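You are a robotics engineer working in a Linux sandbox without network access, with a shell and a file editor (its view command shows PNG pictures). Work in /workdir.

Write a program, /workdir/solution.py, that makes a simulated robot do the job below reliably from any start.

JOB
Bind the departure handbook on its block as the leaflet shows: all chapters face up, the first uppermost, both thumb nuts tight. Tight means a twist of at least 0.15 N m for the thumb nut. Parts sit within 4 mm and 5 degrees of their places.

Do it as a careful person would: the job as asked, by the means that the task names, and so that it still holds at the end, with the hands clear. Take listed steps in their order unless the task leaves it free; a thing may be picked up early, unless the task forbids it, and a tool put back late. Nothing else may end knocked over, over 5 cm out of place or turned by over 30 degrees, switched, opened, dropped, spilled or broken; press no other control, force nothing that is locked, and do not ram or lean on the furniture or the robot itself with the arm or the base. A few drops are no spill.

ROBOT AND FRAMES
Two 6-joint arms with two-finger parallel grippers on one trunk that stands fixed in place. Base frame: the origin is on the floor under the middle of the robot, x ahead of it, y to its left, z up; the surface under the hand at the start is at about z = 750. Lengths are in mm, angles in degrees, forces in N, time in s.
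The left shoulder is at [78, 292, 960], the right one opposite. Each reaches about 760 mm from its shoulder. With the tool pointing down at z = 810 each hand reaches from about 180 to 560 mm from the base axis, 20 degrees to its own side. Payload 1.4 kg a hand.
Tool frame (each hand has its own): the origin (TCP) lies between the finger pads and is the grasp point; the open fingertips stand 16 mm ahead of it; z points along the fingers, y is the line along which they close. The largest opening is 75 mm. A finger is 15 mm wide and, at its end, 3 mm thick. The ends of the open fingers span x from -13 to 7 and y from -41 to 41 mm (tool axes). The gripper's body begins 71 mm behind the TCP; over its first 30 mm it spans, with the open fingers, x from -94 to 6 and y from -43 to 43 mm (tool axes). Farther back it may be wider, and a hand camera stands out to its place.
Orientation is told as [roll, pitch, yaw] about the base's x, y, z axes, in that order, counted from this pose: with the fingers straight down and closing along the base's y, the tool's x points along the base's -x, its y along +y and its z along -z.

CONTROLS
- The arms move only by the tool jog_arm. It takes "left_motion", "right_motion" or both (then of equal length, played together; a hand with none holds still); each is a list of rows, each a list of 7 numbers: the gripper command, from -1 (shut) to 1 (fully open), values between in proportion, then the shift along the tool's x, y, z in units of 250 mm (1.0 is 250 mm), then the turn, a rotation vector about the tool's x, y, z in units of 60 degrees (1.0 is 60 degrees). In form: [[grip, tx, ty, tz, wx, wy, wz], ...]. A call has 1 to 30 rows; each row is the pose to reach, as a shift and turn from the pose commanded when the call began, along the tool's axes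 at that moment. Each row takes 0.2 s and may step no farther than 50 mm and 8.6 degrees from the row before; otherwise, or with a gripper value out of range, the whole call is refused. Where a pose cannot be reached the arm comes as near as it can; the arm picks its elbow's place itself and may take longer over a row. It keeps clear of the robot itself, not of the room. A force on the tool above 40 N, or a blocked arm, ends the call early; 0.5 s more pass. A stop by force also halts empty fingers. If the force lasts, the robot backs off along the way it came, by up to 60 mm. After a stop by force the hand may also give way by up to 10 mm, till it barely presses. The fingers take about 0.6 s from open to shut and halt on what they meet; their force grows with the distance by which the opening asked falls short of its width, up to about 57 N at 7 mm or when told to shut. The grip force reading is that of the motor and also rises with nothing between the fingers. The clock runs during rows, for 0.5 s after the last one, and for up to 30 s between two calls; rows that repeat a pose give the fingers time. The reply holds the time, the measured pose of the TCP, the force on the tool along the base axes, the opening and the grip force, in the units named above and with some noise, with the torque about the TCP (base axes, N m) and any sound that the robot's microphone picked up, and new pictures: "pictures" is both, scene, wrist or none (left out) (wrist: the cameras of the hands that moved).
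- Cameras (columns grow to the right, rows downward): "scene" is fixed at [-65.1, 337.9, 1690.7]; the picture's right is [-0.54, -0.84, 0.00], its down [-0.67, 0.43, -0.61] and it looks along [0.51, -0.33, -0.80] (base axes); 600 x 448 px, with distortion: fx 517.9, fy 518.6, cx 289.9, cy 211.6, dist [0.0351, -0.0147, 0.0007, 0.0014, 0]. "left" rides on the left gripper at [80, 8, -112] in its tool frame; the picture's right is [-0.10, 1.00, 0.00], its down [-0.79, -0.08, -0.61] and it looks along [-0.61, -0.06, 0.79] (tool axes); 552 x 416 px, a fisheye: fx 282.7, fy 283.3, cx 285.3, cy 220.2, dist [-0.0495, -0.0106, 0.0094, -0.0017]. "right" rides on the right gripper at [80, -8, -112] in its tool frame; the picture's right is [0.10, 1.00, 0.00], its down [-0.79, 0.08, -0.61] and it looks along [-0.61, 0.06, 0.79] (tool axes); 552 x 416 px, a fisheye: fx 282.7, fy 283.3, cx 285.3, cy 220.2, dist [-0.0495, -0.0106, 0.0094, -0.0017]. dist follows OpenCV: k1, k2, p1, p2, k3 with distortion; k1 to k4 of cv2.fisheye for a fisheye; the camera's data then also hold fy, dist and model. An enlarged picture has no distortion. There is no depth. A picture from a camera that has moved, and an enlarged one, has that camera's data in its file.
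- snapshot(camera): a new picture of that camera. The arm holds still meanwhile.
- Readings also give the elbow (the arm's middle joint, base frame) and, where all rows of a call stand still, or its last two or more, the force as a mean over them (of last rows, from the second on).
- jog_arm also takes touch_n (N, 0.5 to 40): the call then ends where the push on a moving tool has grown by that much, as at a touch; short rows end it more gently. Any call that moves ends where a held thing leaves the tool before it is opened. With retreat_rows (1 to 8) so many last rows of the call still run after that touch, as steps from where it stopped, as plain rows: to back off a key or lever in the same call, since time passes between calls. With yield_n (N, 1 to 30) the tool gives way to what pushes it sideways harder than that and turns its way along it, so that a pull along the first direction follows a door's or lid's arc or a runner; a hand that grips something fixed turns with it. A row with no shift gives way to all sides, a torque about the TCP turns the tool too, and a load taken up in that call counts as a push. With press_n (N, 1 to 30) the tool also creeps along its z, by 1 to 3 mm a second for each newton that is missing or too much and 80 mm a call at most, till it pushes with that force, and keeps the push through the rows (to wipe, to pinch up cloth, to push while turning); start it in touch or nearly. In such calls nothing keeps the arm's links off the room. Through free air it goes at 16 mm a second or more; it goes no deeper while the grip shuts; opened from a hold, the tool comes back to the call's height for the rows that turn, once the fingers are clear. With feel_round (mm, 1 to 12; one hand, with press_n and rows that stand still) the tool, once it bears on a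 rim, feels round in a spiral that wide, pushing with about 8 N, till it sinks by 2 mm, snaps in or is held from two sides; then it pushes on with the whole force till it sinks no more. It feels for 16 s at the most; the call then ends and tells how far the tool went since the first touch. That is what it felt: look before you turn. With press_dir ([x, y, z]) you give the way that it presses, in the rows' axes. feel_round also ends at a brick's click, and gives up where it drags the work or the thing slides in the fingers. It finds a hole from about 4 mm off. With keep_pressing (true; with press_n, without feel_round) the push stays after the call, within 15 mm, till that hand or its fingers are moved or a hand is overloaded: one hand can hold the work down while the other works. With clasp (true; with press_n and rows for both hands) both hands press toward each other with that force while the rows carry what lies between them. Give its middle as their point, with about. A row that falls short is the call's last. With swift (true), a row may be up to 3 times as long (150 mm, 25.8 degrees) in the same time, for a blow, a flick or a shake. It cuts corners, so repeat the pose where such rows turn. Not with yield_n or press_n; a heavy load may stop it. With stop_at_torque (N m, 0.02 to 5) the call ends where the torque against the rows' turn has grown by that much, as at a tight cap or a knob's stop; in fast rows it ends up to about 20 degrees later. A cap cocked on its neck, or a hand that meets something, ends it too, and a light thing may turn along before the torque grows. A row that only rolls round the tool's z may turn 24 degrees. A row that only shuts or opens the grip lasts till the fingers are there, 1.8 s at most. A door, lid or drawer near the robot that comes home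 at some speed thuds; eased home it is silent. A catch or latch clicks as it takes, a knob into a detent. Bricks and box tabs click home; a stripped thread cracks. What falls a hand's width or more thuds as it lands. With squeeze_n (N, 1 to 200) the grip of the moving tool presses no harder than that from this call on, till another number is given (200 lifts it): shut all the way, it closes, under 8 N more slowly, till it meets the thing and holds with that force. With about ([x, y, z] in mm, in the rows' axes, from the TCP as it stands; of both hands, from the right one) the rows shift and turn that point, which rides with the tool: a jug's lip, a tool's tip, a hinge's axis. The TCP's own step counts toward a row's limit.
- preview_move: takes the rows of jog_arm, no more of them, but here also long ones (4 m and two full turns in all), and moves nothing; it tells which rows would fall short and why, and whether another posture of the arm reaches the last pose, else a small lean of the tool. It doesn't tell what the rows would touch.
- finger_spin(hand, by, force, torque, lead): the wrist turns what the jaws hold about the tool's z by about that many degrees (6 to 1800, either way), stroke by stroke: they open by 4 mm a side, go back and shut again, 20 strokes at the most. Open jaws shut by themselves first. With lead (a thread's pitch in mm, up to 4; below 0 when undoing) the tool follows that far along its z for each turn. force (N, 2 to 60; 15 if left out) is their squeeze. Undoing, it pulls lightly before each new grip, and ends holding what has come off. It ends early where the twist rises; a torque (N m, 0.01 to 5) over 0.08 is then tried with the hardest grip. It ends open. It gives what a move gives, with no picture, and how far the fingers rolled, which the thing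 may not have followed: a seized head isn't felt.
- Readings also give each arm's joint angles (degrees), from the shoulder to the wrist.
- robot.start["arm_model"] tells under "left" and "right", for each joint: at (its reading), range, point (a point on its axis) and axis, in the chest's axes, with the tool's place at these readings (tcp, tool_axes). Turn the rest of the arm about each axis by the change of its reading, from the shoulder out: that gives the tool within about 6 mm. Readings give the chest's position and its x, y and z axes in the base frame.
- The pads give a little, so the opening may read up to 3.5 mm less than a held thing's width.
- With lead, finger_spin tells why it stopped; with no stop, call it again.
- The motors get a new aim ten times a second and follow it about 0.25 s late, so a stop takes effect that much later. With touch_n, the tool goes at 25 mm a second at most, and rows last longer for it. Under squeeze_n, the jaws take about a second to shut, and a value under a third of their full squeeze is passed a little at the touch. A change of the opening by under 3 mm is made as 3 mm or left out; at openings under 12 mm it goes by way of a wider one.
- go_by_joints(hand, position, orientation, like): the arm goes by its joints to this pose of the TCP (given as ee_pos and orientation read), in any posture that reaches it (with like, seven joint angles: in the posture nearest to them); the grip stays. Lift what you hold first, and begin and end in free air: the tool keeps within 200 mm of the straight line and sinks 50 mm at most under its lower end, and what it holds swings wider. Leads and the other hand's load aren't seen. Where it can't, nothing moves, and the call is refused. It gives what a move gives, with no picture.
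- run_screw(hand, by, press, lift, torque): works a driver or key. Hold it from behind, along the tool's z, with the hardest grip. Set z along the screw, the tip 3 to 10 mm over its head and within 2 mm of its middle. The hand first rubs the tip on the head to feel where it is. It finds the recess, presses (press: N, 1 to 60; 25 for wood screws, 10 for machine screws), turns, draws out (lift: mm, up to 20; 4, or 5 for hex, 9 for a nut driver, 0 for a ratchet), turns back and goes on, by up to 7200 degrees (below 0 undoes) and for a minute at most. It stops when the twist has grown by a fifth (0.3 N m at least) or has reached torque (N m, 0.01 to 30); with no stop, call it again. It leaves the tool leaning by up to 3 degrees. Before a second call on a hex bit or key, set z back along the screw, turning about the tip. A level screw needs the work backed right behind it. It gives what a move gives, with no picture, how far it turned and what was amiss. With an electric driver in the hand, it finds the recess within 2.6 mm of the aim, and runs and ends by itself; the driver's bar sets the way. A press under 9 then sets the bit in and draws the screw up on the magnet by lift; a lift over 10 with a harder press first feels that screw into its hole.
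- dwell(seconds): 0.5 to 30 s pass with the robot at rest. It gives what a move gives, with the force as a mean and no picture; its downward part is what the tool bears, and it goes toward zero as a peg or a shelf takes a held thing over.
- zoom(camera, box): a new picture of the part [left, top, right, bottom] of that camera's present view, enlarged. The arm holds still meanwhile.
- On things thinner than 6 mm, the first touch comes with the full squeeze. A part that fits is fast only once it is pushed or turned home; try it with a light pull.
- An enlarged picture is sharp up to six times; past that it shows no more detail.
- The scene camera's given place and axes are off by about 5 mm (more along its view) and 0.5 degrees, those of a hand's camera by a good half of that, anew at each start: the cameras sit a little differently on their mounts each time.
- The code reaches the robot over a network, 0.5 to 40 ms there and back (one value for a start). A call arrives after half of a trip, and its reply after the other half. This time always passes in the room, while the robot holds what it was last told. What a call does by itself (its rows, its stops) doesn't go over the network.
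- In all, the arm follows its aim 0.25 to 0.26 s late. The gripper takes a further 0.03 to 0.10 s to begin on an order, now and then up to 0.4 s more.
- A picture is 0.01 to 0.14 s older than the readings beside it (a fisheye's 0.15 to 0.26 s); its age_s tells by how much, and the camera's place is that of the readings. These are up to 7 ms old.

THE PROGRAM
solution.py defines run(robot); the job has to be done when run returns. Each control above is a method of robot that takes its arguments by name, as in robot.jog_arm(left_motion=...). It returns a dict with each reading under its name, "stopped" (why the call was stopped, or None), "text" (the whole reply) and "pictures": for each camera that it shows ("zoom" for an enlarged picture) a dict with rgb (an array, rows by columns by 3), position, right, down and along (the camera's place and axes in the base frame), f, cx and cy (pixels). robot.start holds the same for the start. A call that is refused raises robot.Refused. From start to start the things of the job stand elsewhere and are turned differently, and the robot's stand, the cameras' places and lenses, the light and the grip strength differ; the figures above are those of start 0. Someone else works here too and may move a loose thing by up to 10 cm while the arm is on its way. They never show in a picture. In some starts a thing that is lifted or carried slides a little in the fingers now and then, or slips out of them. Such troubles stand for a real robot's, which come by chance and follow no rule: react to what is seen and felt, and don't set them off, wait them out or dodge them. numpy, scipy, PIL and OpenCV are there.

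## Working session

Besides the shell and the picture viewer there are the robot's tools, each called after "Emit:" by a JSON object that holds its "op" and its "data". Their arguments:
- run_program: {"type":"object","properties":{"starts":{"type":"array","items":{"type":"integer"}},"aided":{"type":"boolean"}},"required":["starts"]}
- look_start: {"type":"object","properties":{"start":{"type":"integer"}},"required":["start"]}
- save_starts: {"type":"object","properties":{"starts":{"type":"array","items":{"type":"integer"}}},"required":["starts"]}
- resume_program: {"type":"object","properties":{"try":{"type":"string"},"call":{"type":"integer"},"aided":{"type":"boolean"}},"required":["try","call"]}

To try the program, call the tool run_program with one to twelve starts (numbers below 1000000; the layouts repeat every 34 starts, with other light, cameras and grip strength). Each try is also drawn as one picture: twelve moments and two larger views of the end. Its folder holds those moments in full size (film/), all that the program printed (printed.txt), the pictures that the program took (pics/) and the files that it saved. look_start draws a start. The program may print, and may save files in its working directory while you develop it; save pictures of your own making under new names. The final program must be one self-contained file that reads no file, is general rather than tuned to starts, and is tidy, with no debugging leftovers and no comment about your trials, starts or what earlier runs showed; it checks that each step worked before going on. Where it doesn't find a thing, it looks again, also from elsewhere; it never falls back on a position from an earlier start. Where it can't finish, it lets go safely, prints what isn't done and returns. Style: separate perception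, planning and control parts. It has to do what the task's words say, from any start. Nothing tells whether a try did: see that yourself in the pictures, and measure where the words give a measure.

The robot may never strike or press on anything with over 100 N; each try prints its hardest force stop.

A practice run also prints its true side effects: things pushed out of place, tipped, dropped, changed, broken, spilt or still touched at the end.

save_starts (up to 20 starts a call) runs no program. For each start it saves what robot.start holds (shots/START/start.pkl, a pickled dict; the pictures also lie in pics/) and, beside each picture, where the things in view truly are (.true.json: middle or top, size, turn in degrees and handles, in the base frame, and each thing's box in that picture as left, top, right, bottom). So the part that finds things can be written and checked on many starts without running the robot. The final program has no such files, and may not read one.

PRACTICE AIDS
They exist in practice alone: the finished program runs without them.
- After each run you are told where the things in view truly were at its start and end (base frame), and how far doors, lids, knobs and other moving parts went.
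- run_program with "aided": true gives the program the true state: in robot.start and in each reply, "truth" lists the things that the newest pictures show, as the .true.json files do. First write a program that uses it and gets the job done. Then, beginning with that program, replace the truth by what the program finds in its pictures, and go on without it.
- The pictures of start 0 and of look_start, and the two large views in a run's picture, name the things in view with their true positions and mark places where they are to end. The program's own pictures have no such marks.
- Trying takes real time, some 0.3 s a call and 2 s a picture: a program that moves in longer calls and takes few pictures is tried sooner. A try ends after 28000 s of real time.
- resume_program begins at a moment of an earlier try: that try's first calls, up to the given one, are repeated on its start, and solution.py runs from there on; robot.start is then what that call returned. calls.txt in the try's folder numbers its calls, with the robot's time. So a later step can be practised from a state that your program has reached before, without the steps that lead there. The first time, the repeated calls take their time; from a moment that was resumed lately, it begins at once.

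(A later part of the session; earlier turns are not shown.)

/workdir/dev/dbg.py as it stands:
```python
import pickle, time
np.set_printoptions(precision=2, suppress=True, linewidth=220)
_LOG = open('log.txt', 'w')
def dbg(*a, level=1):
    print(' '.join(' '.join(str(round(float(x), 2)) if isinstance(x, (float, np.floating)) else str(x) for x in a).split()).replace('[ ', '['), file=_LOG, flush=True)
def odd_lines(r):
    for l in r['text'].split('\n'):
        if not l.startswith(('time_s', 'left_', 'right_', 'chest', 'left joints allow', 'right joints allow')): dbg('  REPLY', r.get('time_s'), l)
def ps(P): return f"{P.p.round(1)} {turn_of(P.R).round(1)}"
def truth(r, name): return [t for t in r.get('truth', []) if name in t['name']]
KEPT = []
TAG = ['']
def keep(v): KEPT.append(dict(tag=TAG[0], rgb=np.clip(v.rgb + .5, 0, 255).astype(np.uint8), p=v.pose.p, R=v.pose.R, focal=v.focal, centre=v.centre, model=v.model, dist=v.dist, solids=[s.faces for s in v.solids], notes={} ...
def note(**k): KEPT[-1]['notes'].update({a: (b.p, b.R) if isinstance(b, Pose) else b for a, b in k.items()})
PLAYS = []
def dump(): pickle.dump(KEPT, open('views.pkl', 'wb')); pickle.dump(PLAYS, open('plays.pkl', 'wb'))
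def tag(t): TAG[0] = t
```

View /workdir/runs/013_start5/film.png

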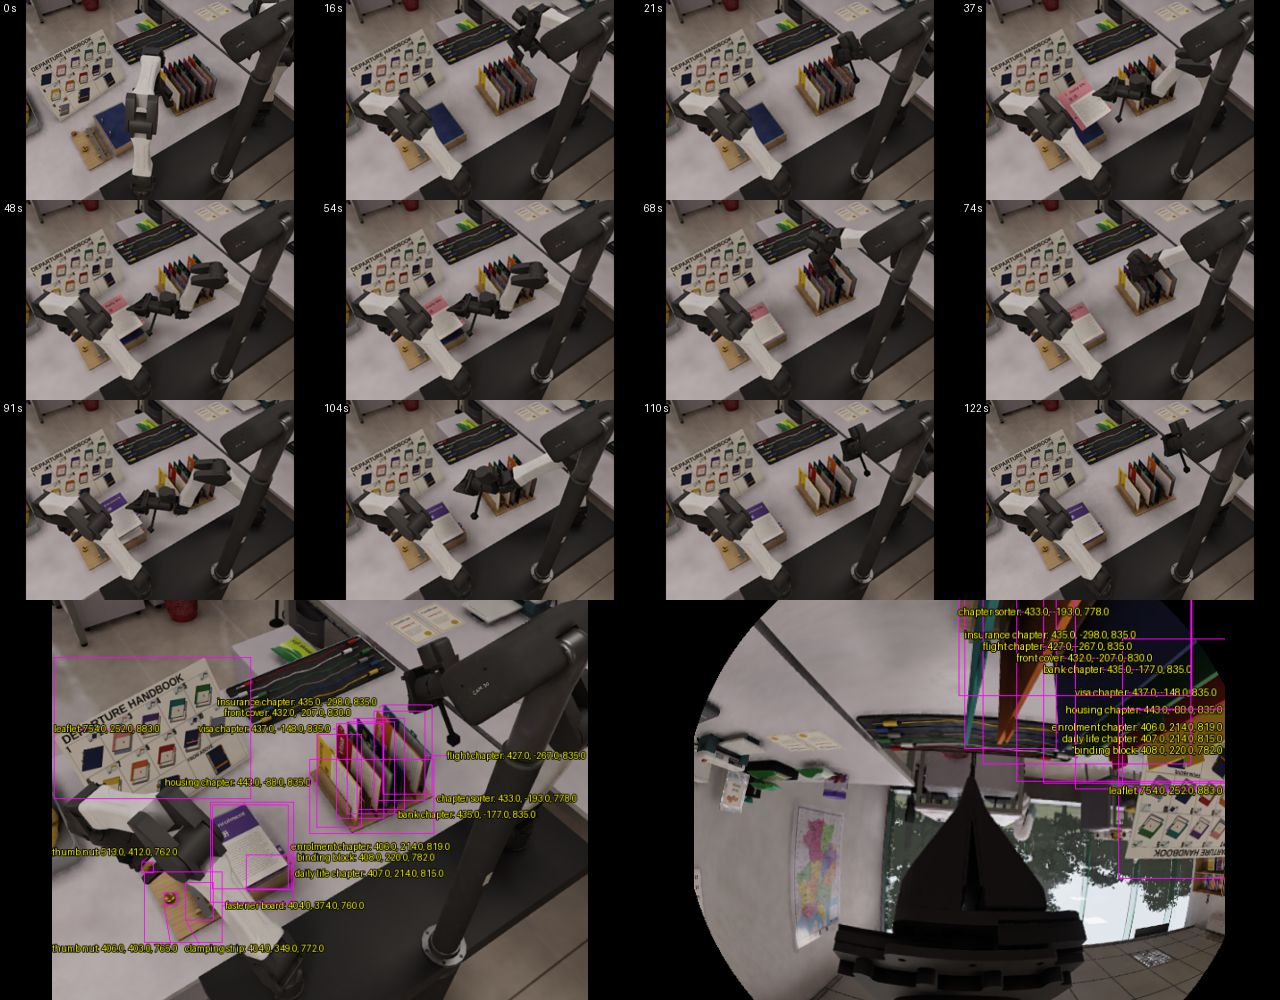

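```bash
cd /workdir && cat build.sh && wc -l src/*.py dev/dbg.py && cat src/00_geometry.py src/10_vision.py
```

```text
#!/bin/bash
# build.sh final | build.sh [extra dev files]
cd /workdir
if [ "$1" = final ]; then cat src/*.py | grep -v '#DBG$' > solution.py
else cat src/*.py dev/dbg.py "$@" > solution.py; fi
python3 -m py_compile solution.py && wc -l solution.py
  133 src/00_geometry.py
  250 src/10_vision.py
  222 src/12_things.py
   76 src/20_planning.py
  237 src/30_control.py
  161 src/40_job.py
   17 dev/dbg.py
 1096 total
"""Binds the departure handbook: chapters, front cover, clamping strip and two thumb nuts.

Lengths are in mm and angles in degrees. The arms' readings are several degrees off, so each
hand measures its work with a camera and moves by the difference that it sees.
"""
import collections
import itertools

import cv2
import numpy as np
from scipy.spatial import ConvexHull
from scipy.spatial.transform import Rotation

# ======================================================================================
# Geometry
# ======================================================================================

X, Y, Z = np.eye(3)


def unit(v):
    v = np.asarray(v, float)
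    return v / (np.linalg.norm(v, axis=-1, keepdims=True) + 1e-12)


def turn(*vector):
    """The rotation matrix of a rotation vector."""
    return cv2.Rodrigues(np.radians(np.array(vector, float)))[0]


def turn_of(matrix):
    """The rotation vector of a rotation matrix."""
    return np.degrees(Rotation.from_matrix(matrix).as_rotvec())


def angle_between(a, b):
    return float(np.degrees(np.arccos(np.clip(unit(a) @ unit(b), -1, 1))))


def turn_onto(a, b):
    """The shortest rotation that takes direction a to direction b."""
    return turn(*(unit(np.cross(a, b)) * angle_between(a, b)))


class Pose:
    """A frame: its origin p and its axes, the columns of R."""

    def __init__(self, p=(0, 0, 0), R=None):
        self.p = np.array(p, float)
        self.R = np.eye(3) if R is None else np.array(R, float)

    def __matmul__(self, other):
        if isinstance(other, Pose):
            return Pose(self.p + self.R @ other.p, self.R @ other.R)
        return np.asarray(other, float) @ self.R.T + self.p

    @property
    def inv(self):
        return Pose(-self.R.T @ self.p, self.R.T)

    @property
    def yaw(self):
        return float(np.degrees(np.arctan2(self.R[1, 0], self.R[0, 0])))

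    def shifted(self, shift):
        return Pose(self.p + shift, self.R)

    def way_to(self, other):
        """The shift and the rotation vector that lead to another pose."""
        return other.p - self.p, turn_of(other.R @ self.R.T)

    def toward(self, other, share):
        shift, rotation = self.way_to(other)
        return Pose(self.p + share * shift, turn(*(share * rotation)) @ self.R)


TOOL_DOWN = np.diag([-1.0, 1.0, -1.0])


def tool_pose(reply, hand):
    angles = Rotation.from_euler("xyz", reply[hand + "_orientation"], degrees=True)
    return Pose(reply[hand + "_ee_pos"], angles.as_matrix() @ TOOL_DOWN)


class Chain:
    """Forward and inverse kinematics of one arm."""

    JOINTS = [0, 1, 3, 4, 5, 6]
    WEIGHT = np.array([1, 1, 1, 3, 3, 3.0])

    def __init__(self, start, hand):
        model = start["arm_model"][hand]
        chest = Pose(start["chest position"], np.array(start["chest axes"]).T)
        self.home = np.array(model["at"])[self.JOINTS]
        self.low, self.high = np.array(model["range"])[self.JOINTS].T
        self.points = chest @ np.array(model["point"])[self.JOINTS]
        self.axes = unit(np.array(model["axis"])[self.JOINTS] @ chest.R.T)
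        axes = Rotation.from_matrix(chest.R @ np.array(model["tool_axes"]).T).as_matrix()
        self.tool = Pose(chest @ model["tcp"], axes)

    def links(self, q):
        """The tool's pose, and a point on each joint's axis with that axis."""
        frame, points, axes = Pose(), [], []
        for point, axis, angle in zip(self.points, self.axes, q - self.home):
            points.append(frame @ point)
            axes.append(frame.R @ axis)
            R = turn(*(axis * angle))
            frame = frame @ Pose(point - R @ point, R)
        return frame @ self.tool, np.array(points), np.array(axes)

    def pose(self, q):
        return self.links(q)[0]

    def solve(self, pose, near):
        """The joint angles for a tool pose, and by how much they miss it."""
        q = np.array(near, float)
        for _ in range(40):
            tool, points, axes = self.links(q)
            error = np.concatenate(tool.way_to(pose)) * self.WEIGHT
            if np.abs(error).max() < 2e-3:
                break
            J = np.hstack([np.radians(np.cross(axes, tool.p - points)), axes]).T
            J = J * self.WEIGHT[:, None]
            step = np.linalg.solve(J.T @ J + 0.02 * np.eye(6), J.T @ error)
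            step *= min(1.0, 15 / (np.abs(step).max() + 1e-9))
            q = np.clip(q + step, self.low, self.high)
        return q, float(np.linalg.norm(error))

    def room(self, q):
        """How far the joints are from their ends; a stretched elbow counts as an end."""
        return float(min((q - self.low).min(), (self.high - q).min(), (q[2] - 14) / 3))


# ======================================================================================
# Perception: pictures, colours, and models fitted to edges
# ======================================================================================

# Hue, its tolerance, and the least and most saturation, in log-opponent colour.
HUES = {
    "red": (31, 13, 0.45, 9), "pink": (19, 18, 0.13, 0.62), "orange": (62, 13, 0.5, 9),
    "yellow": (84, 11, 0.45, 9), "green": (158, 24, 0.2, 9), "teal": (208, 18, 0.2, 9),
    "navy": (255, 17, 0.2, 9), "purple": (294, 22, 0.22, 9), "wood": (72, 18, 0.2, 0.68),
    "brass": (78, 18, 0.68, 9), "grey": (0, 999, -1, 0.15),
}


def likeness(rgb, colour):
    """How well white-balanced pixels match a named colour, from 0 to 1."""
    r, g, b = np.moveaxis(np.log(rgb + 6.0), -1, 0)
    u, v = (r - g) / 2 ** 0.5, (r + g - 2 * b) / 6 ** 0.5
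    saturation = np.hypot(u, v)
    if colour == "black":
        return np.clip((4.45 - (r + g + b) / 3) / 0.3, 0, 1) * np.clip(3 - saturation / 0.13, 0, 1)
    hue, tolerance, least, most = HUES[colour]
    off = (np.degrees(np.arctan2(v, u)) - hue + 180) % 360 - 180
    return (np.clip(2 - 1.5 * np.abs(off) / tolerance, 0, 1)
            * np.clip(0.5 + (saturation - least) / 0.14, 0, 1)
            * np.clip(0.5 + (most - saturation) / 0.14, 0, 1))


class Solid:
    """A convex body that may hide things from a camera."""

    def __init__(self, corners):
        self.faces = np.unique(ConvexHull(corners).equations.round(5), axis=0)

    def hides(self, eye, points):
        start = self.faces[:, :3] @ eye + self.faces[:, 3]
        rate = (points - eye) @ self.faces[:, :3].T + 1e-9
        cross = -start / rate
        enter = np.where(rate < 0, cross, 0).max(1)
        leave = np.where(rate > 0, cross, 1).min(1)
        return np.maximum(enter, 0) < np.minimum(leave, 1) - 1e-4


def box_corners(low, high):
    return np.array(list(itertools.product(*zip(low, high))), float)


def hand_solids(tool, width):
    """The gripper's fingers and body, a little enlarged."""
    finger = np.array([[8, -1, 19], [-14, -1, 19], [8, 5, 19], [-14, 5, 19], [8, -1, -75],
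                       [8, 31, -55], [8, 31, -75], [-94, -1, -60], [-94, 25, -60]])
    fingers = [(finger + Y * width / 2) * [1, side, 1] for side in (-1, 1)]
    body = box_corners([-94, -56, -140], [8, 56, -62])
    return [Solid(tool @ corners) for corners in fingers + [body]]


class View:
    """A picture with its camera's pose and lens, and what stands in its way."""

    def __init__(self, picture, correction=Pose(), balance=(1, 1, 1), solids=()):
        rgb = np.asarray(picture["rgb"], np.float32) * np.float32(balance)
        self.rgb = cv2.GaussianBlur(rgb, (0, 0), 0.7)
        axes = Rotation.from_matrix(np.c_[picture["right"], picture["down"], picture["along"]])
        self.pose = correction @ Pose(picture["position"], axes.as_matrix())
        self.focal = np.array([picture["f"], picture.get("fy", picture["f"])])
        self.model, self.dist = picture.get("model"), picture.get("dist")
        self.centre = np.array([picture["cx"], picture["cy"]]) - (0.5 if self.model else 0.0)
        self.solids = list(solids)

    def project(self, points):
        local = self.pose.inv @ np.reshape(points, (-1, 3))
        if self.model == "fisheye":
            radius = np.hypot(local[:, 0], local[:, 1]) + 1e-9
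            angle = np.arctan2(radius, local[:, 2])
            bent = angle * np.polyval(np.r_[self.dist[::-1], 1], np.minimum(angle, 1.5) ** 2)
            flat = local[:, :2] * (bent / radius)[:, None]
        else:
            flat = local[:, :2] / np.maximum(local[:, 2:], 1e-3)
            if self.model:
                square = np.minimum((flat ** 2).sum(1, keepdims=True), 1)
                flat = flat * (1 + self.dist[0] * square + self.dist[1] * square ** 2)
        return flat * self.focal + self.centre

    def sees(self, points, solids=()):
        points = np.reshape(points, (-1, 3))
        pixels = self.project(points)
        seen = ((pixels > 3) & (pixels < np.array(self.rgb.shape[1::-1]) - 4)).all(1)
        if self.model == "fisheye":
            seen &= np.linalg.norm((pixels - self.centre) / self.focal, axis=1) < 0.98
        for solid in self.solids + list(solids):
            seen[seen] = ~solid.hides(self.pose.p, points[seen])
        return seen

    def at(self, pixels):
        """The colours at an array of pixel positions."""
        grid = np.clip(pixels, -9, 9999).astype(np.float32).reshape(len(pixels), -1, 2)
        rgb = cv2.remap(self.rgb, grid, None, cv2.INTER_LINEAR, borderMode=cv2.BORDER_REPLICATE)
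        return rgb.reshape(*pixels.shape[:-1], 3)

    def share(self, points, colour):
        """How much of the visible ones of these points has the colour."""
        points = points[self.sees(points)]
        return float(likeness(self.at(self.project(points)), colour).mean()) if len(points) else 0.0


def grid_points(low, high, z, step):
    xs, ys = (np.arange(a, b + 1e-6, step) for a, b in zip(low, high))
    return np.stack(np.meshgrid(xs, ys, [z], indexing="ij"), -1)[:, :, 0]


def patch(low, high, step=4.0, z=0.0):
    return grid_points(low, high, z, step).reshape(-1, 3)


def search_plane(view, pattern, frame, extent, yaws, step=3.0, count=1):
    """Finds where a pattern of (points, colour, weight) lies best in a frame's xy plane.

    Returns (pose, score) for the best places; a perfect and wholly visible match scores 1.
    """
    reach = int(max(np.linalg.norm(points, axis=1).max() for points, _, _ in pattern) / step) + 2
    half = (np.ceil(np.divide(extent, step)) + reach) * step
    grid = frame @ grid_points(-half, half, 0, step)
    seen = view.sees(grid).reshape(grid.shape[:2])
    rgb = view.at(view.project(grid).reshape(*seen.shape, 2))
    maps = {colour: cv2.GaussianBlur(np.float32((2 * likeness(rgb, colour) - 1) * seen), (0, 0), 0.6)
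            for _, colour, _ in pattern}
    scores = np.zeros((len(yaws), *seen.shape), np.float32)
    for score, yaw in zip(scores, yaws):
        kernels = {colour: np.zeros((2 * reach + 1,) * 2, np.float32) for colour in maps}
        for points, colour, weight in pattern:
            cells = np.round(points @ turn(0, 0, yaw).T / step).astype(int)[:, :2] + reach
            np.add.at(kernels[colour], tuple(cells.T), weight / len(points))
        for colour, kernel in kernels.items():
            score += cv2.filter2D(maps[colour], -1, kernel, borderType=cv2.BORDER_CONSTANT)
    scores = scores[:, reach:-reach, reach:-reach] / sum(abs(weight) for _, _, weight in pattern)
    grid, places = grid[reach:-reach, reach:-reach], []
    for _ in range(count):
        k, i, j = np.unravel_index(scores.argmax(), scores.shape)
        places.append((Pose(grid[i, j], frame.R @ turn(0, 0, yaws[k])), float(scores[k, i, j])))
        scores[:, np.linalg.norm(grid - grid[i, j], axis=2) < 22] = -1
    return places


def best_of(findings):
    """The best one of several (pose, score)."""
    return max(findings, key=lambda finding: finding[1])


class Edges:
    """Points on a model's edges, each with its edge's direction and the coloured side."""

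    def __init__(self):
        self.rows = np.zeros((0, 3, 3))
        self.colours = np.zeros(0, "U12")
        self.solids = []

    def add(self, points, along, inward, colour):
        self.rows = np.vstack([self.rows, np.stack(np.broadcast_arrays(points, along, inward), 1)])
        self.colours = np.r_[self.colours, [colour] * len(points)]

    def keep(self, chosen):
        self.rows, self.colours = self.rows[chosen], self.colours[chosen]

    def line(self, a, b, inward, colour, step=5.0):
        a, b = np.array(a, float), np.array(b, float)
        count = max(2, int(np.linalg.norm(b - a) / step))
        shares = (np.arange(count)[:, None] + 0.75) / (count + 0.5)
        self.add(a + shares * (b - a), unit(b - a), unit(inward), colour)

    def arc(self, centre, radius, angles, side, colour):
        """A level arc; side is 1 where the colour lies outside it and -1 where inside."""
        angles = np.radians(angles)
        outward = np.c_[np.cos(angles), np.sin(angles), 0 * angles]
        self.add(centre + radius * outward, np.cross(Z, outward), side * outward, colour)

    def outline(self, low, high, eye, colour, step=5.0):
        """The silhouette of a box as seen from the eye."""
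        bounds = np.array([low, high], float)
        facing = np.array([eye < bounds[0], eye > bounds[1]])
        for k, (i, j) in enumerate([(1, 2), (2, 0), (0, 1)]):
            for m, n in itertools.product((0, 1), repeat=2):
                if facing[m, i] != facing[n, j]:
                    ends, inward = bounds.copy(), np.zeros(3)
                    ends[:, i], ends[:, j] = bounds[m, i], bounds[n, j]
                    inward[i], inward[j] = 1 - 2 * m, 1 - 2 * n
                    self.line(*ends, inward, colour, step)


def match_edges(view, edges, pose, reach):
    """Looks across each visible edge, up to reach pixels, for the end of its colour.

    Returns the model's points, the pixels found, the outward normals and the matches' strengths.
    """
    seen = view.sees(pose @ edges.rows[:, 0])
    for solid in edges.solids:
        seen[seen] = ~solid.hides(pose.inv @ view.pose.p, edges.rows[seen, 0])
    if not seen.any():
        return np.zeros((0, 3)), np.zeros((0, 2)), np.zeros((0, 2)), np.zeros(0)
    (points, along, inward), colours = edges.rows[seen].transpose(1, 0, 2), edges.colours[seen]
    pixels = view.project(pose @ points)
    normals = unit(view.project(pose @ (points + 0.1 * along)) - pixels)[:, ::-1] * [1, -1]
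    inside = view.project(pose @ (points + 0.1 * inward)) - pixels
    normals *= np.where((normals * inside).sum(1, keepdims=True) > 0, -1, 1)
    offsets = np.arange(-reach - 3, reach + 3.1, 0.5)
    rgb = view.at(pixels[:, None] + offsets[None, :, None] * normals[:, None])
    like = np.zeros(rgb.shape[:2])
    for colour in set(colours):
        match = likeness(rgb[colours == colour], colour.removeprefix("not "))
        like[colours == colour] = 1 - match if colour.startswith("not ") else match
    shifted = [np.s_[:, 6 + k:len(offsets) - 6 + k] for k in range(-6, 7)]
    ending = (np.mean([like[s] for s in shifted[1:5]], 0)
              * (1 - 0.8 * np.mean([like[s] for s in shifted[9:]], 0)))
    change = np.linalg.norm(rgb[shifted[8]] - rgb[shifted[4]], axis=2)
    peak = (change >= np.roll(change, 1, 1)) & (change >= np.roll(change, -1, 1))
    peak[:, [0, -1]] = False
    strength = peak * ending * change / (change + 8)
    best = np.clip((strength * (1 - 0.3 * (offsets[6:-6] / reach) ** 2)).argmax(1), 1, None)
    rows = np.arange(len(best))
    a, b, c = (change[rows, best + k] for k in (-1, 0, 1))
    found = offsets[6 + best] + 0.25 * np.clip((c - a) / (2 * b - a - c + 1e-6), -1, 1)
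    return points, pixels + found[:, None] * normals, normals, strength[rows, best]


def fit_edges(view, model, guess, reaches, spread=(15, 15, 15, 5, 5, 5)):
    """Moves a model from a guessed pose onto its edges in the picture.

    model(eye) gives the edges in the model's frame, and spread how far the guess may be off along
    and about the model's axes. Returns the pose and the share of the edges that bear it out.
    """
    spread, state = np.array(spread, float), np.zeros(6)

    def posed(x):
        return guess @ Pose(x[:3] * spread[:3], turn(*(x[3:] * spread[3:])))

    for reach in reaches:
        pose = posed(state)
        points, found, normals, strength = match_edges(view, model(pose.inv @ view.pose.p), pose, reach)
        if (strength > 0.15).sum() < 8:
            return guess, 0.0

        def misses(x):
            return ((view.project(posed(x) @ points) - found) * normals).sum(1)

        for scale in np.array([1, 0.7, 0.5, 0.35, 0.25]) * max(reach, 3) * 0.8:
            miss = misses(state)
            J = np.array([(misses(state + 0.01 * e) - miss) / 0.01 for e in np.eye(6)]).T
            weight = (strength > 0.15) * strength / scale ** 2 / (1 + (miss / scale) ** 2) ** 2
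            state -= np.linalg.solve(J.T * weight @ J + np.eye(6), J.T @ (weight * miss) + state)
    return posed(state), float(((np.abs(misses(state)) < 1.5) & (strength > 0.15)).mean())
```

```bash
cd /workdir && cat src/12_things.py src/20_planning.py
```

```text
# ======================================================================================
# Perception: the things of the job
# ======================================================================================

TABLE = 750.0

# The sheets in the leaflet's order, from the bottom up: thickness, place of the tab along the
# fore-edge, and slot in the sorter. A sheet's frame lies in its middle: x runs up the page,
# y to the spine and z out of its face.
Sheet = collections.namedtuple("Sheet", "name colour thickness tab slot")
SHEETS = [
    Sheet("daily life chapter", "pink", 4.0, -87, 5),
    Sheet("enrolment chapter", "purple", 4.0, -58, 1),
    Sheet("insurance chapter", "teal", 4.0, -29, 7),
    Sheet("bank chapter", "green", 4.0, 0, 3),
    Sheet("housing chapter", "yellow", 4.0, 29, 0),
    Sheet("flight chapter", "orange", 4.0, 58, 6),
    Sheet("visa chapter", "red", 4.0, 87, 2),
    Sheet("front cover", "navy", 3.0, None, 4),
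]
HALF_LENGTH, HALF_WIDTH = 105.0, 74.0
HOLES = np.array([[-40.0, 62.0, 0.0], [40.0, 62.0, 0.0]])
HOLE_RADIUS = 3.5
PAGE_CORNER = (29.0, 51.0)    # where the white page meets the coloured header and spine band

# The book's frame lies in the middle of the back cover's upper face, with a sheet's axes.
BOOK_LEVEL = 813.0
POST_HEIGHT, POST_RADIUS = 46.0, 2.5
TIPS = HOLES + POST_HEIGHT * Z

# The sorter's frame lies in the middle of the standing sheets' upper edges, with x along them.
SORTER_LEVEL = 904.0


def slot_pose(sheet):
    """Where a sheet stands, in the sorter's frame."""
    return Pose([0, 105 - 30 * sheet.slot, -HALF_WIDTH], turn(-90, 0, 0))


def sheet_boxes(sheet):
    half = np.array([HALF_LENGTH, HALF_WIDTH, sheet.thickness / 2])
    boxes = [np.array([-half, half])]
    if sheet.tab is not None:
        boxes.append(np.array([[sheet.tab - 13, -85, -1.5], [sheet.tab + 13, -HALF_WIDTH, 1.5]]))
    return boxes


def sorter_model(sheets, others=()):
    """The outlines of standing sheets; the others only hide them."""
    def boxes(group):
        return [(np.sort(slot_pose(sheet) @ box, axis=0), sheet.colour)
                for sheet in group for box in sheet_boxes(sheet)]

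    solids = [Solid(box_corners(low + 0.3, high - 0.3)) for (low, high), _ in boxes([*sheets, *others])]
    solids.append(Solid(box_corners([-82, -125, -160], [82, 125, -97])))
    solids.append(Solid(box_corners([-115, -125, -160], [115, 125, -146])))

    def model(eye):
        edges = Edges()
        edges.solids = solids
        for (low, high), colour in boxes(sheets):
            edges.outline(low, high, eye, colour)
        return edges

    return model


def find_sorter(view, sheets, near, extent=(260, 300)):
    pattern = []
    for sheet in sheets:
        edge = patch((-100, 0), (100, 0)) + Y * slot_pose(sheet).p[1]
        beside = np.vstack([edge + 9 * Y, edge - 9 * Y, edge[:8] - 38 * X, edge[-8:] + 38 * X])
        pattern += [(edge, sheet.colour, 1.0), (beside, sheet.colour, -0.7)]
    places = search_plane(view, pattern, Pose([*near[:2], SORTER_LEVEL]), extent, range(-36, 37, 3), count=3)
    model = sorter_model(sheets)
    return best_of(fit_edges(view, model, guess, (24, 16, 10, 6, 3), (20, 15, 12, 3, 3, 4))
                   for guess, _ in places)


def cover_model(eye):
    """The back cover with the dark gap around it."""
    edges, corner = Edges(), np.array([HALF_LENGTH + 0.7, HALF_WIDTH + 0.7, 0.01])
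    edges.outline(-corner, corner, eye, "navy")
    return edges


def find_book(view, near, extent=(260, 300)):
    """The bare back cover on its block."""
    guess, _ = search_plane(view, face_pattern(SHEETS[-1]), Pose([*near[:2], BOOK_LEVEL]), extent,
                            range(-30, 31, 5))[0]
    return fit_edges(view, cover_model, guess, (24, 14, 8, 4, 3), (15, 15, 12, 3, 3, 4))


def face_pattern(sheet):
    around = patch((-119, -88), (119, 88), 3)
    x, y = around[:, 0], around[:, 1]
    inside = (np.abs(x) < HALF_LENGTH) & (np.abs(y) < HALF_WIDTH)
    if sheet.tab is None:
        return [(around[inside], sheet.colour, 1.0), (around[~inside], sheet.colour, -0.7)]
    header, band = x > PAGE_CORNER[0], y > PAGE_CORNER[1]
    parts = [(inside & header, 1.0), (inside & band, 0.7), (inside & ~header & ~band, -0.7),
             (~inside, -1.0)]
    return [(around[part], sheet.colour, weight) for part, weight in parts]


def face_model(sheet):
    """The edges of a sheet that lies face up: outline, page and holes."""
    half, colour = sheet.thickness / 2, sheet.colour

    def model(eye):
        edges = Edges()
        edges.outline(*sheet_boxes(sheet)[0], eye, colour, 4.0)
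        if sheet.tab is not None:
            edges.keep((edges.rows[:, 0, :2] > np.add(PAGE_CORNER, 1.5)).any(1))
            corner = (*PAGE_CORNER, half)
            edges.line(corner, (-HALF_LENGTH, PAGE_CORNER[1], half), Y, colour)
            edges.line(corner, (PAGE_CORNER[0], -HALF_WIDTH, half), X, colour)
        for hole in HOLES:
            near = np.degrees(np.arctan2(*(eye - hole)[1::-1]))
            edges.arc(hole + half * Z, HOLE_RADIUS, near + np.arange(-80, 81, 20), 1, colour)
        return edges

    return model


def find_face(view, sheet, guess, extent=(30, 30), levels=(-18, -9, 0, 9, 18)):
    """A sheet that lies or is held face up, near a guessed pose."""
    model, spread = face_model(sheet), (10, 10, 10, 4, 4, 3)
    found = fit_edges(view, model, guess, (12, 7, 4, 3), spread)
    if found[1] > 0.8:
        return found
    pattern = face_pattern(sheet)
    guess, _ = best_of(search_plane(view, pattern, guess.shifted(level * Z), extent, range(-12, 13, 3))[0]
                       for level in levels)
    return best_of([found, fit_edges(view, model, guess, (18, 12, 7, 4, 3), spread)])


def find_posts(view, book, extent=4.0):
    """The book's pose, shifted and turned so that it bears out the two tips seen close up."""
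    shifts, tips, scores = patch((-extent, -extent), (extent, extent), 0.15), [], []
    for tip in TIPS:
        away = unit((tip - book.inv @ view.pose.p) * (1, 1, 0))
        normals = np.array([turn(0, 0, a) @ away for a in [*range(-90, 91, 10)] + [-90, 90] * 7])
        axis = tip - np.outer(np.r_[[1] * 19, np.repeat(np.arange(2.0, 9), 2)], Z)
        inside, outside = (view.at(view.project(book @ (shifts[:, None] + axis + radius * normals))
                                   .reshape(len(shifts), -1, 2))
                           for radius in (POST_RADIUS - 0.3, POST_RADIUS + 0.4))
        change = np.linalg.norm(inside - outside, axis=2)
        grey = likeness(inside, "grey") - 0.5 * likeness(outside, "grey")
        score = (change / (change + 25) + 0.5 * grey).mean(1)
        tips.append(tip + shifts[score.argmax()])
        scores.append(score.max())
    span = tips[1] - tips[0]
    seen = Pose(np.mean(tips, 0), turn_onto(X, span)) @ Pose(-TIPS.mean(0))
    return book @ seen, min(scores) * (abs(np.linalg.norm(span) - 80) < 1.3)


# The outline of a finger as its camera sees it, from its inner face (tool axes).
FINGER = np.array([[-41.7, 1.7, -25], [-7.1, 0, 14.3], [5.9, 0, 14.3], [5.9, 2.7, 14.3],
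                   [5.8, 7.5, -12.3], [5.6, 19.2, -40]])


def find_fingers(view, tool, width):
    edges = Edges()
    for side in (-1, 1):
        corners = (FINGER + Y * width / 2) * [1, side, 1]
        for a, b, inward in zip(corners, corners[1:], [side * Y, side * Y, -Z, -side * Y, -side * Y]):
            edges.line(a, b, inward, "black", 2.0 if inward[1] else 0.8)
    return fit_edges(view, lambda eye: edges, tool, (16, 10, 6, 4), (3, 3, 3, 0.3, 0.3, 0.3))


def white_balance(view):
    """The gains that make the table's top grey."""
    points = patch((220, -500), (620, 560), 10, TABLE)
    rgb = view.at(view.project(points[view.sees(points)]))
    plain = rgb[(np.ptp(rgb, axis=1) < 0.3 * rgb.max(1)) & (rgb.mean(1) > 80)]
    return plain.mean() / np.median(plain, axis=0) if len(plain) > 50 else np.ones(3)


class Camera:
    """A hand's camera, with its colour cast and its true place on the gripper."""

    def __init__(self, robot, arm):
        self.robot, self.arm = robot, arm
        self.mount, self.balance = Pose(), np.ones(3)
        self.picture = robot.start["pictures"][arm.hand]
        self.place = arm.pose.inv @ self._view(self.picture).pose
        self.last = self._view(self.picture)

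    def _view(self, picture, solids=()):
        correction = self.arm.pose @ self.mount @ self.arm.reading.inv
        return View(picture, correction, self.balance, [*self.arm.solids(), *solids])

    def look(self, solids=()):
        self.picture = self.robot.snapshot(camera=self.arm.hand)["pictures"][self.arm.hand]
        self.last = self._view(self.picture, solids)
        keep(self.last) #DBG
        return self.last

    def close_up(self, points, margin=12):
        """An enlarged picture around points of the last view."""
        pixels = self.last.project(points)
        size = np.array(self.last.rgb.shape[1::-1])
        low = np.clip(pixels.min(0) - margin, 0, size - 2 * margin)
        high = np.clip(pixels.max(0) + margin, 2 * margin, size)
        reply = self.robot.zoom(camera=self.arm.hand, box=[int(v) for v in (*low, *high)])
        keep(self._view(reply["pictures"]["zoom"])) #DBG
        return self._view(reply["pictures"]["zoom"])

    def calibrate(self):
        """Takes the colour cast from the table and the mount's error from the open fingers."""
        self.balance = self.balance * white_balance(self.look())
        view = self._view(self.picture)
        view.solids = []
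        seen, support = find_fingers(view, self.arm.pose, self.arm.width)
        if support > 0.6:
            self.mount = seen.inv @ self.arm.pose @ self.mount
        dbg("calibrate", self.arm.hand, self.balance, ps(self.mount), support) #DBG
        self.last = self._view(self.picture)
        return self.last


# ======================================================================================
# Planning
# ======================================================================================

SIDEWAYS = np.array([40, 50, 100, -60, 70, 85.0])    # the right arm's posture with a level sheet


def first_within_reach(arm, poses, near=None, room=3.0):
    """The joint angles for the first pose that the arm reaches with room to spare."""
    for pose in poses:
        q, miss = arm.solve(pose, near)
        if miss < 1 and arm.chain.room(q) > room:
            return q
    raise Trouble(f"the {arm.hand} arm does not reach far enough")


def plan_view(camera, target, offset, R):
    """A camera's place relative to a target, leaning back toward the robot as far as it must."""
    poses = (Pose(target, turn(0, -lean, 0)) @ Pose(offset, R) @ Pose(-camera.place.p)
             for lean in (0, 5, 10, 15, -5, 20, -10, 25, 30, -15, 35, 40))
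    return first_within_reach(camera.arm, poses, camera.arm.chain.home)


def plan_station(camera, book):
    """Where the left camera watches the posts, with the whole sheet above the fingers in view."""
    return plan_view(camera, book @ (0, 62, POST_HEIGHT), book.R @ (0, 48, 216),
                     book.R @ turn(-33, 0, 0) @ turn(0, 0, 90) @ TOOL_DOWN)


def sheet_over_posts(book, sheet, height):
    """A held sheet whose holes' lower rims are at a height over the tips of the posts.

    It goes on spine first, which keeps the wrist and the lower finger high.
    """
    pitch = np.interp(height, (-15, 0), (12, 8))
    return (book @ Pose([0, 62, POST_HEIGHT + height], turn(-pitch, 0, 0))
            @ Pose([0, -62, sheet.thickness / 2]))


def way_out(tool, book):
    """Draws the fingers straight back from a threaded sheet; the wrist swings up past the sorter."""
    stages = (((-12, -6, -2), 10, 6), ((-14, -28, 2), 21, 12), ((-14, -48, 14), 30, 15))
    return [Pose(tool.p + book.R @ shift, turn(-pitch, 0, 0) @ turn(0, 0, -yaw) @ tool.R)
            for shift, pitch, yaw in stages]


def forearm_clearance(arm, q, sorter, standing):
    """The gap between the forearm and the sheets that stand in the sorter."""
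    if not standing:
        return 999.0
    _, points, axes = arm.chain.links(q)
    wrist = points[4] + axes[4] * ((points[5] - points[4]) @ axes[4])
    centres = sorter.inv @ np.vstack([np.linspace(points[2], points[3], 5), wrist])
    high = np.array([HALF_LENGTH, max(slot_pose(sheet).p[1] for sheet in standing) + 3, 6])
    gaps = np.linalg.norm(centres - np.clip(centres, (-HALF_LENGTH, -108, -150), high), axis=1)
    return float((gaps - (58, 42, 36, 40, 47, 40)).min())


def plan_sheet_grasp(arm, sheet, book, stack, sorter, standing):
    """The tool's pose on a sheet's fore-edge, slanted so that the forearm passes the sorter."""
    book = Pose(book.p)
    lowest = sheet_over_posts(book, sheet, stack + 7 - POST_HEIGHT)
    options = []
    for slant, along in itertools.product(range(30, 56, 5), (10, 0, -10)):
        grasp = Pose([along, -62, 0], turn(0, 0, -slant) @ turn(90, 0, 0) @ TOOL_DOWN)
        tools = [sheet_over_posts(book, sheet, 0) @ grasp, lowest @ grasp, *way_out(lowest @ grasp, book)]
        joints, misses = zip(*(arm.chain.solve(tool, SIDEWAYS) for tool in tools))
        room = min(arm.chain.room(q) for q in joints) - max(misses)
        gap = min(forearm_clearance(arm, q, sorter, standing) for q in joints)
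        options.append((grasp, min(gap, 35) + 8 * min(room, 3.5) - 0.25 * abs(along) - 0.3 * abs(slant - 40),
                        (slant, along, round(gap), round(room), [round(forearm_clearance(arm, q, sorter, standing)) for q in joints], [round(arm.chain.room(q)) for q in joints]) #DBG
                        ))
    dbg("grasp", best_of(options)[1:]) #DBG
    return best_of(options)[0]
```

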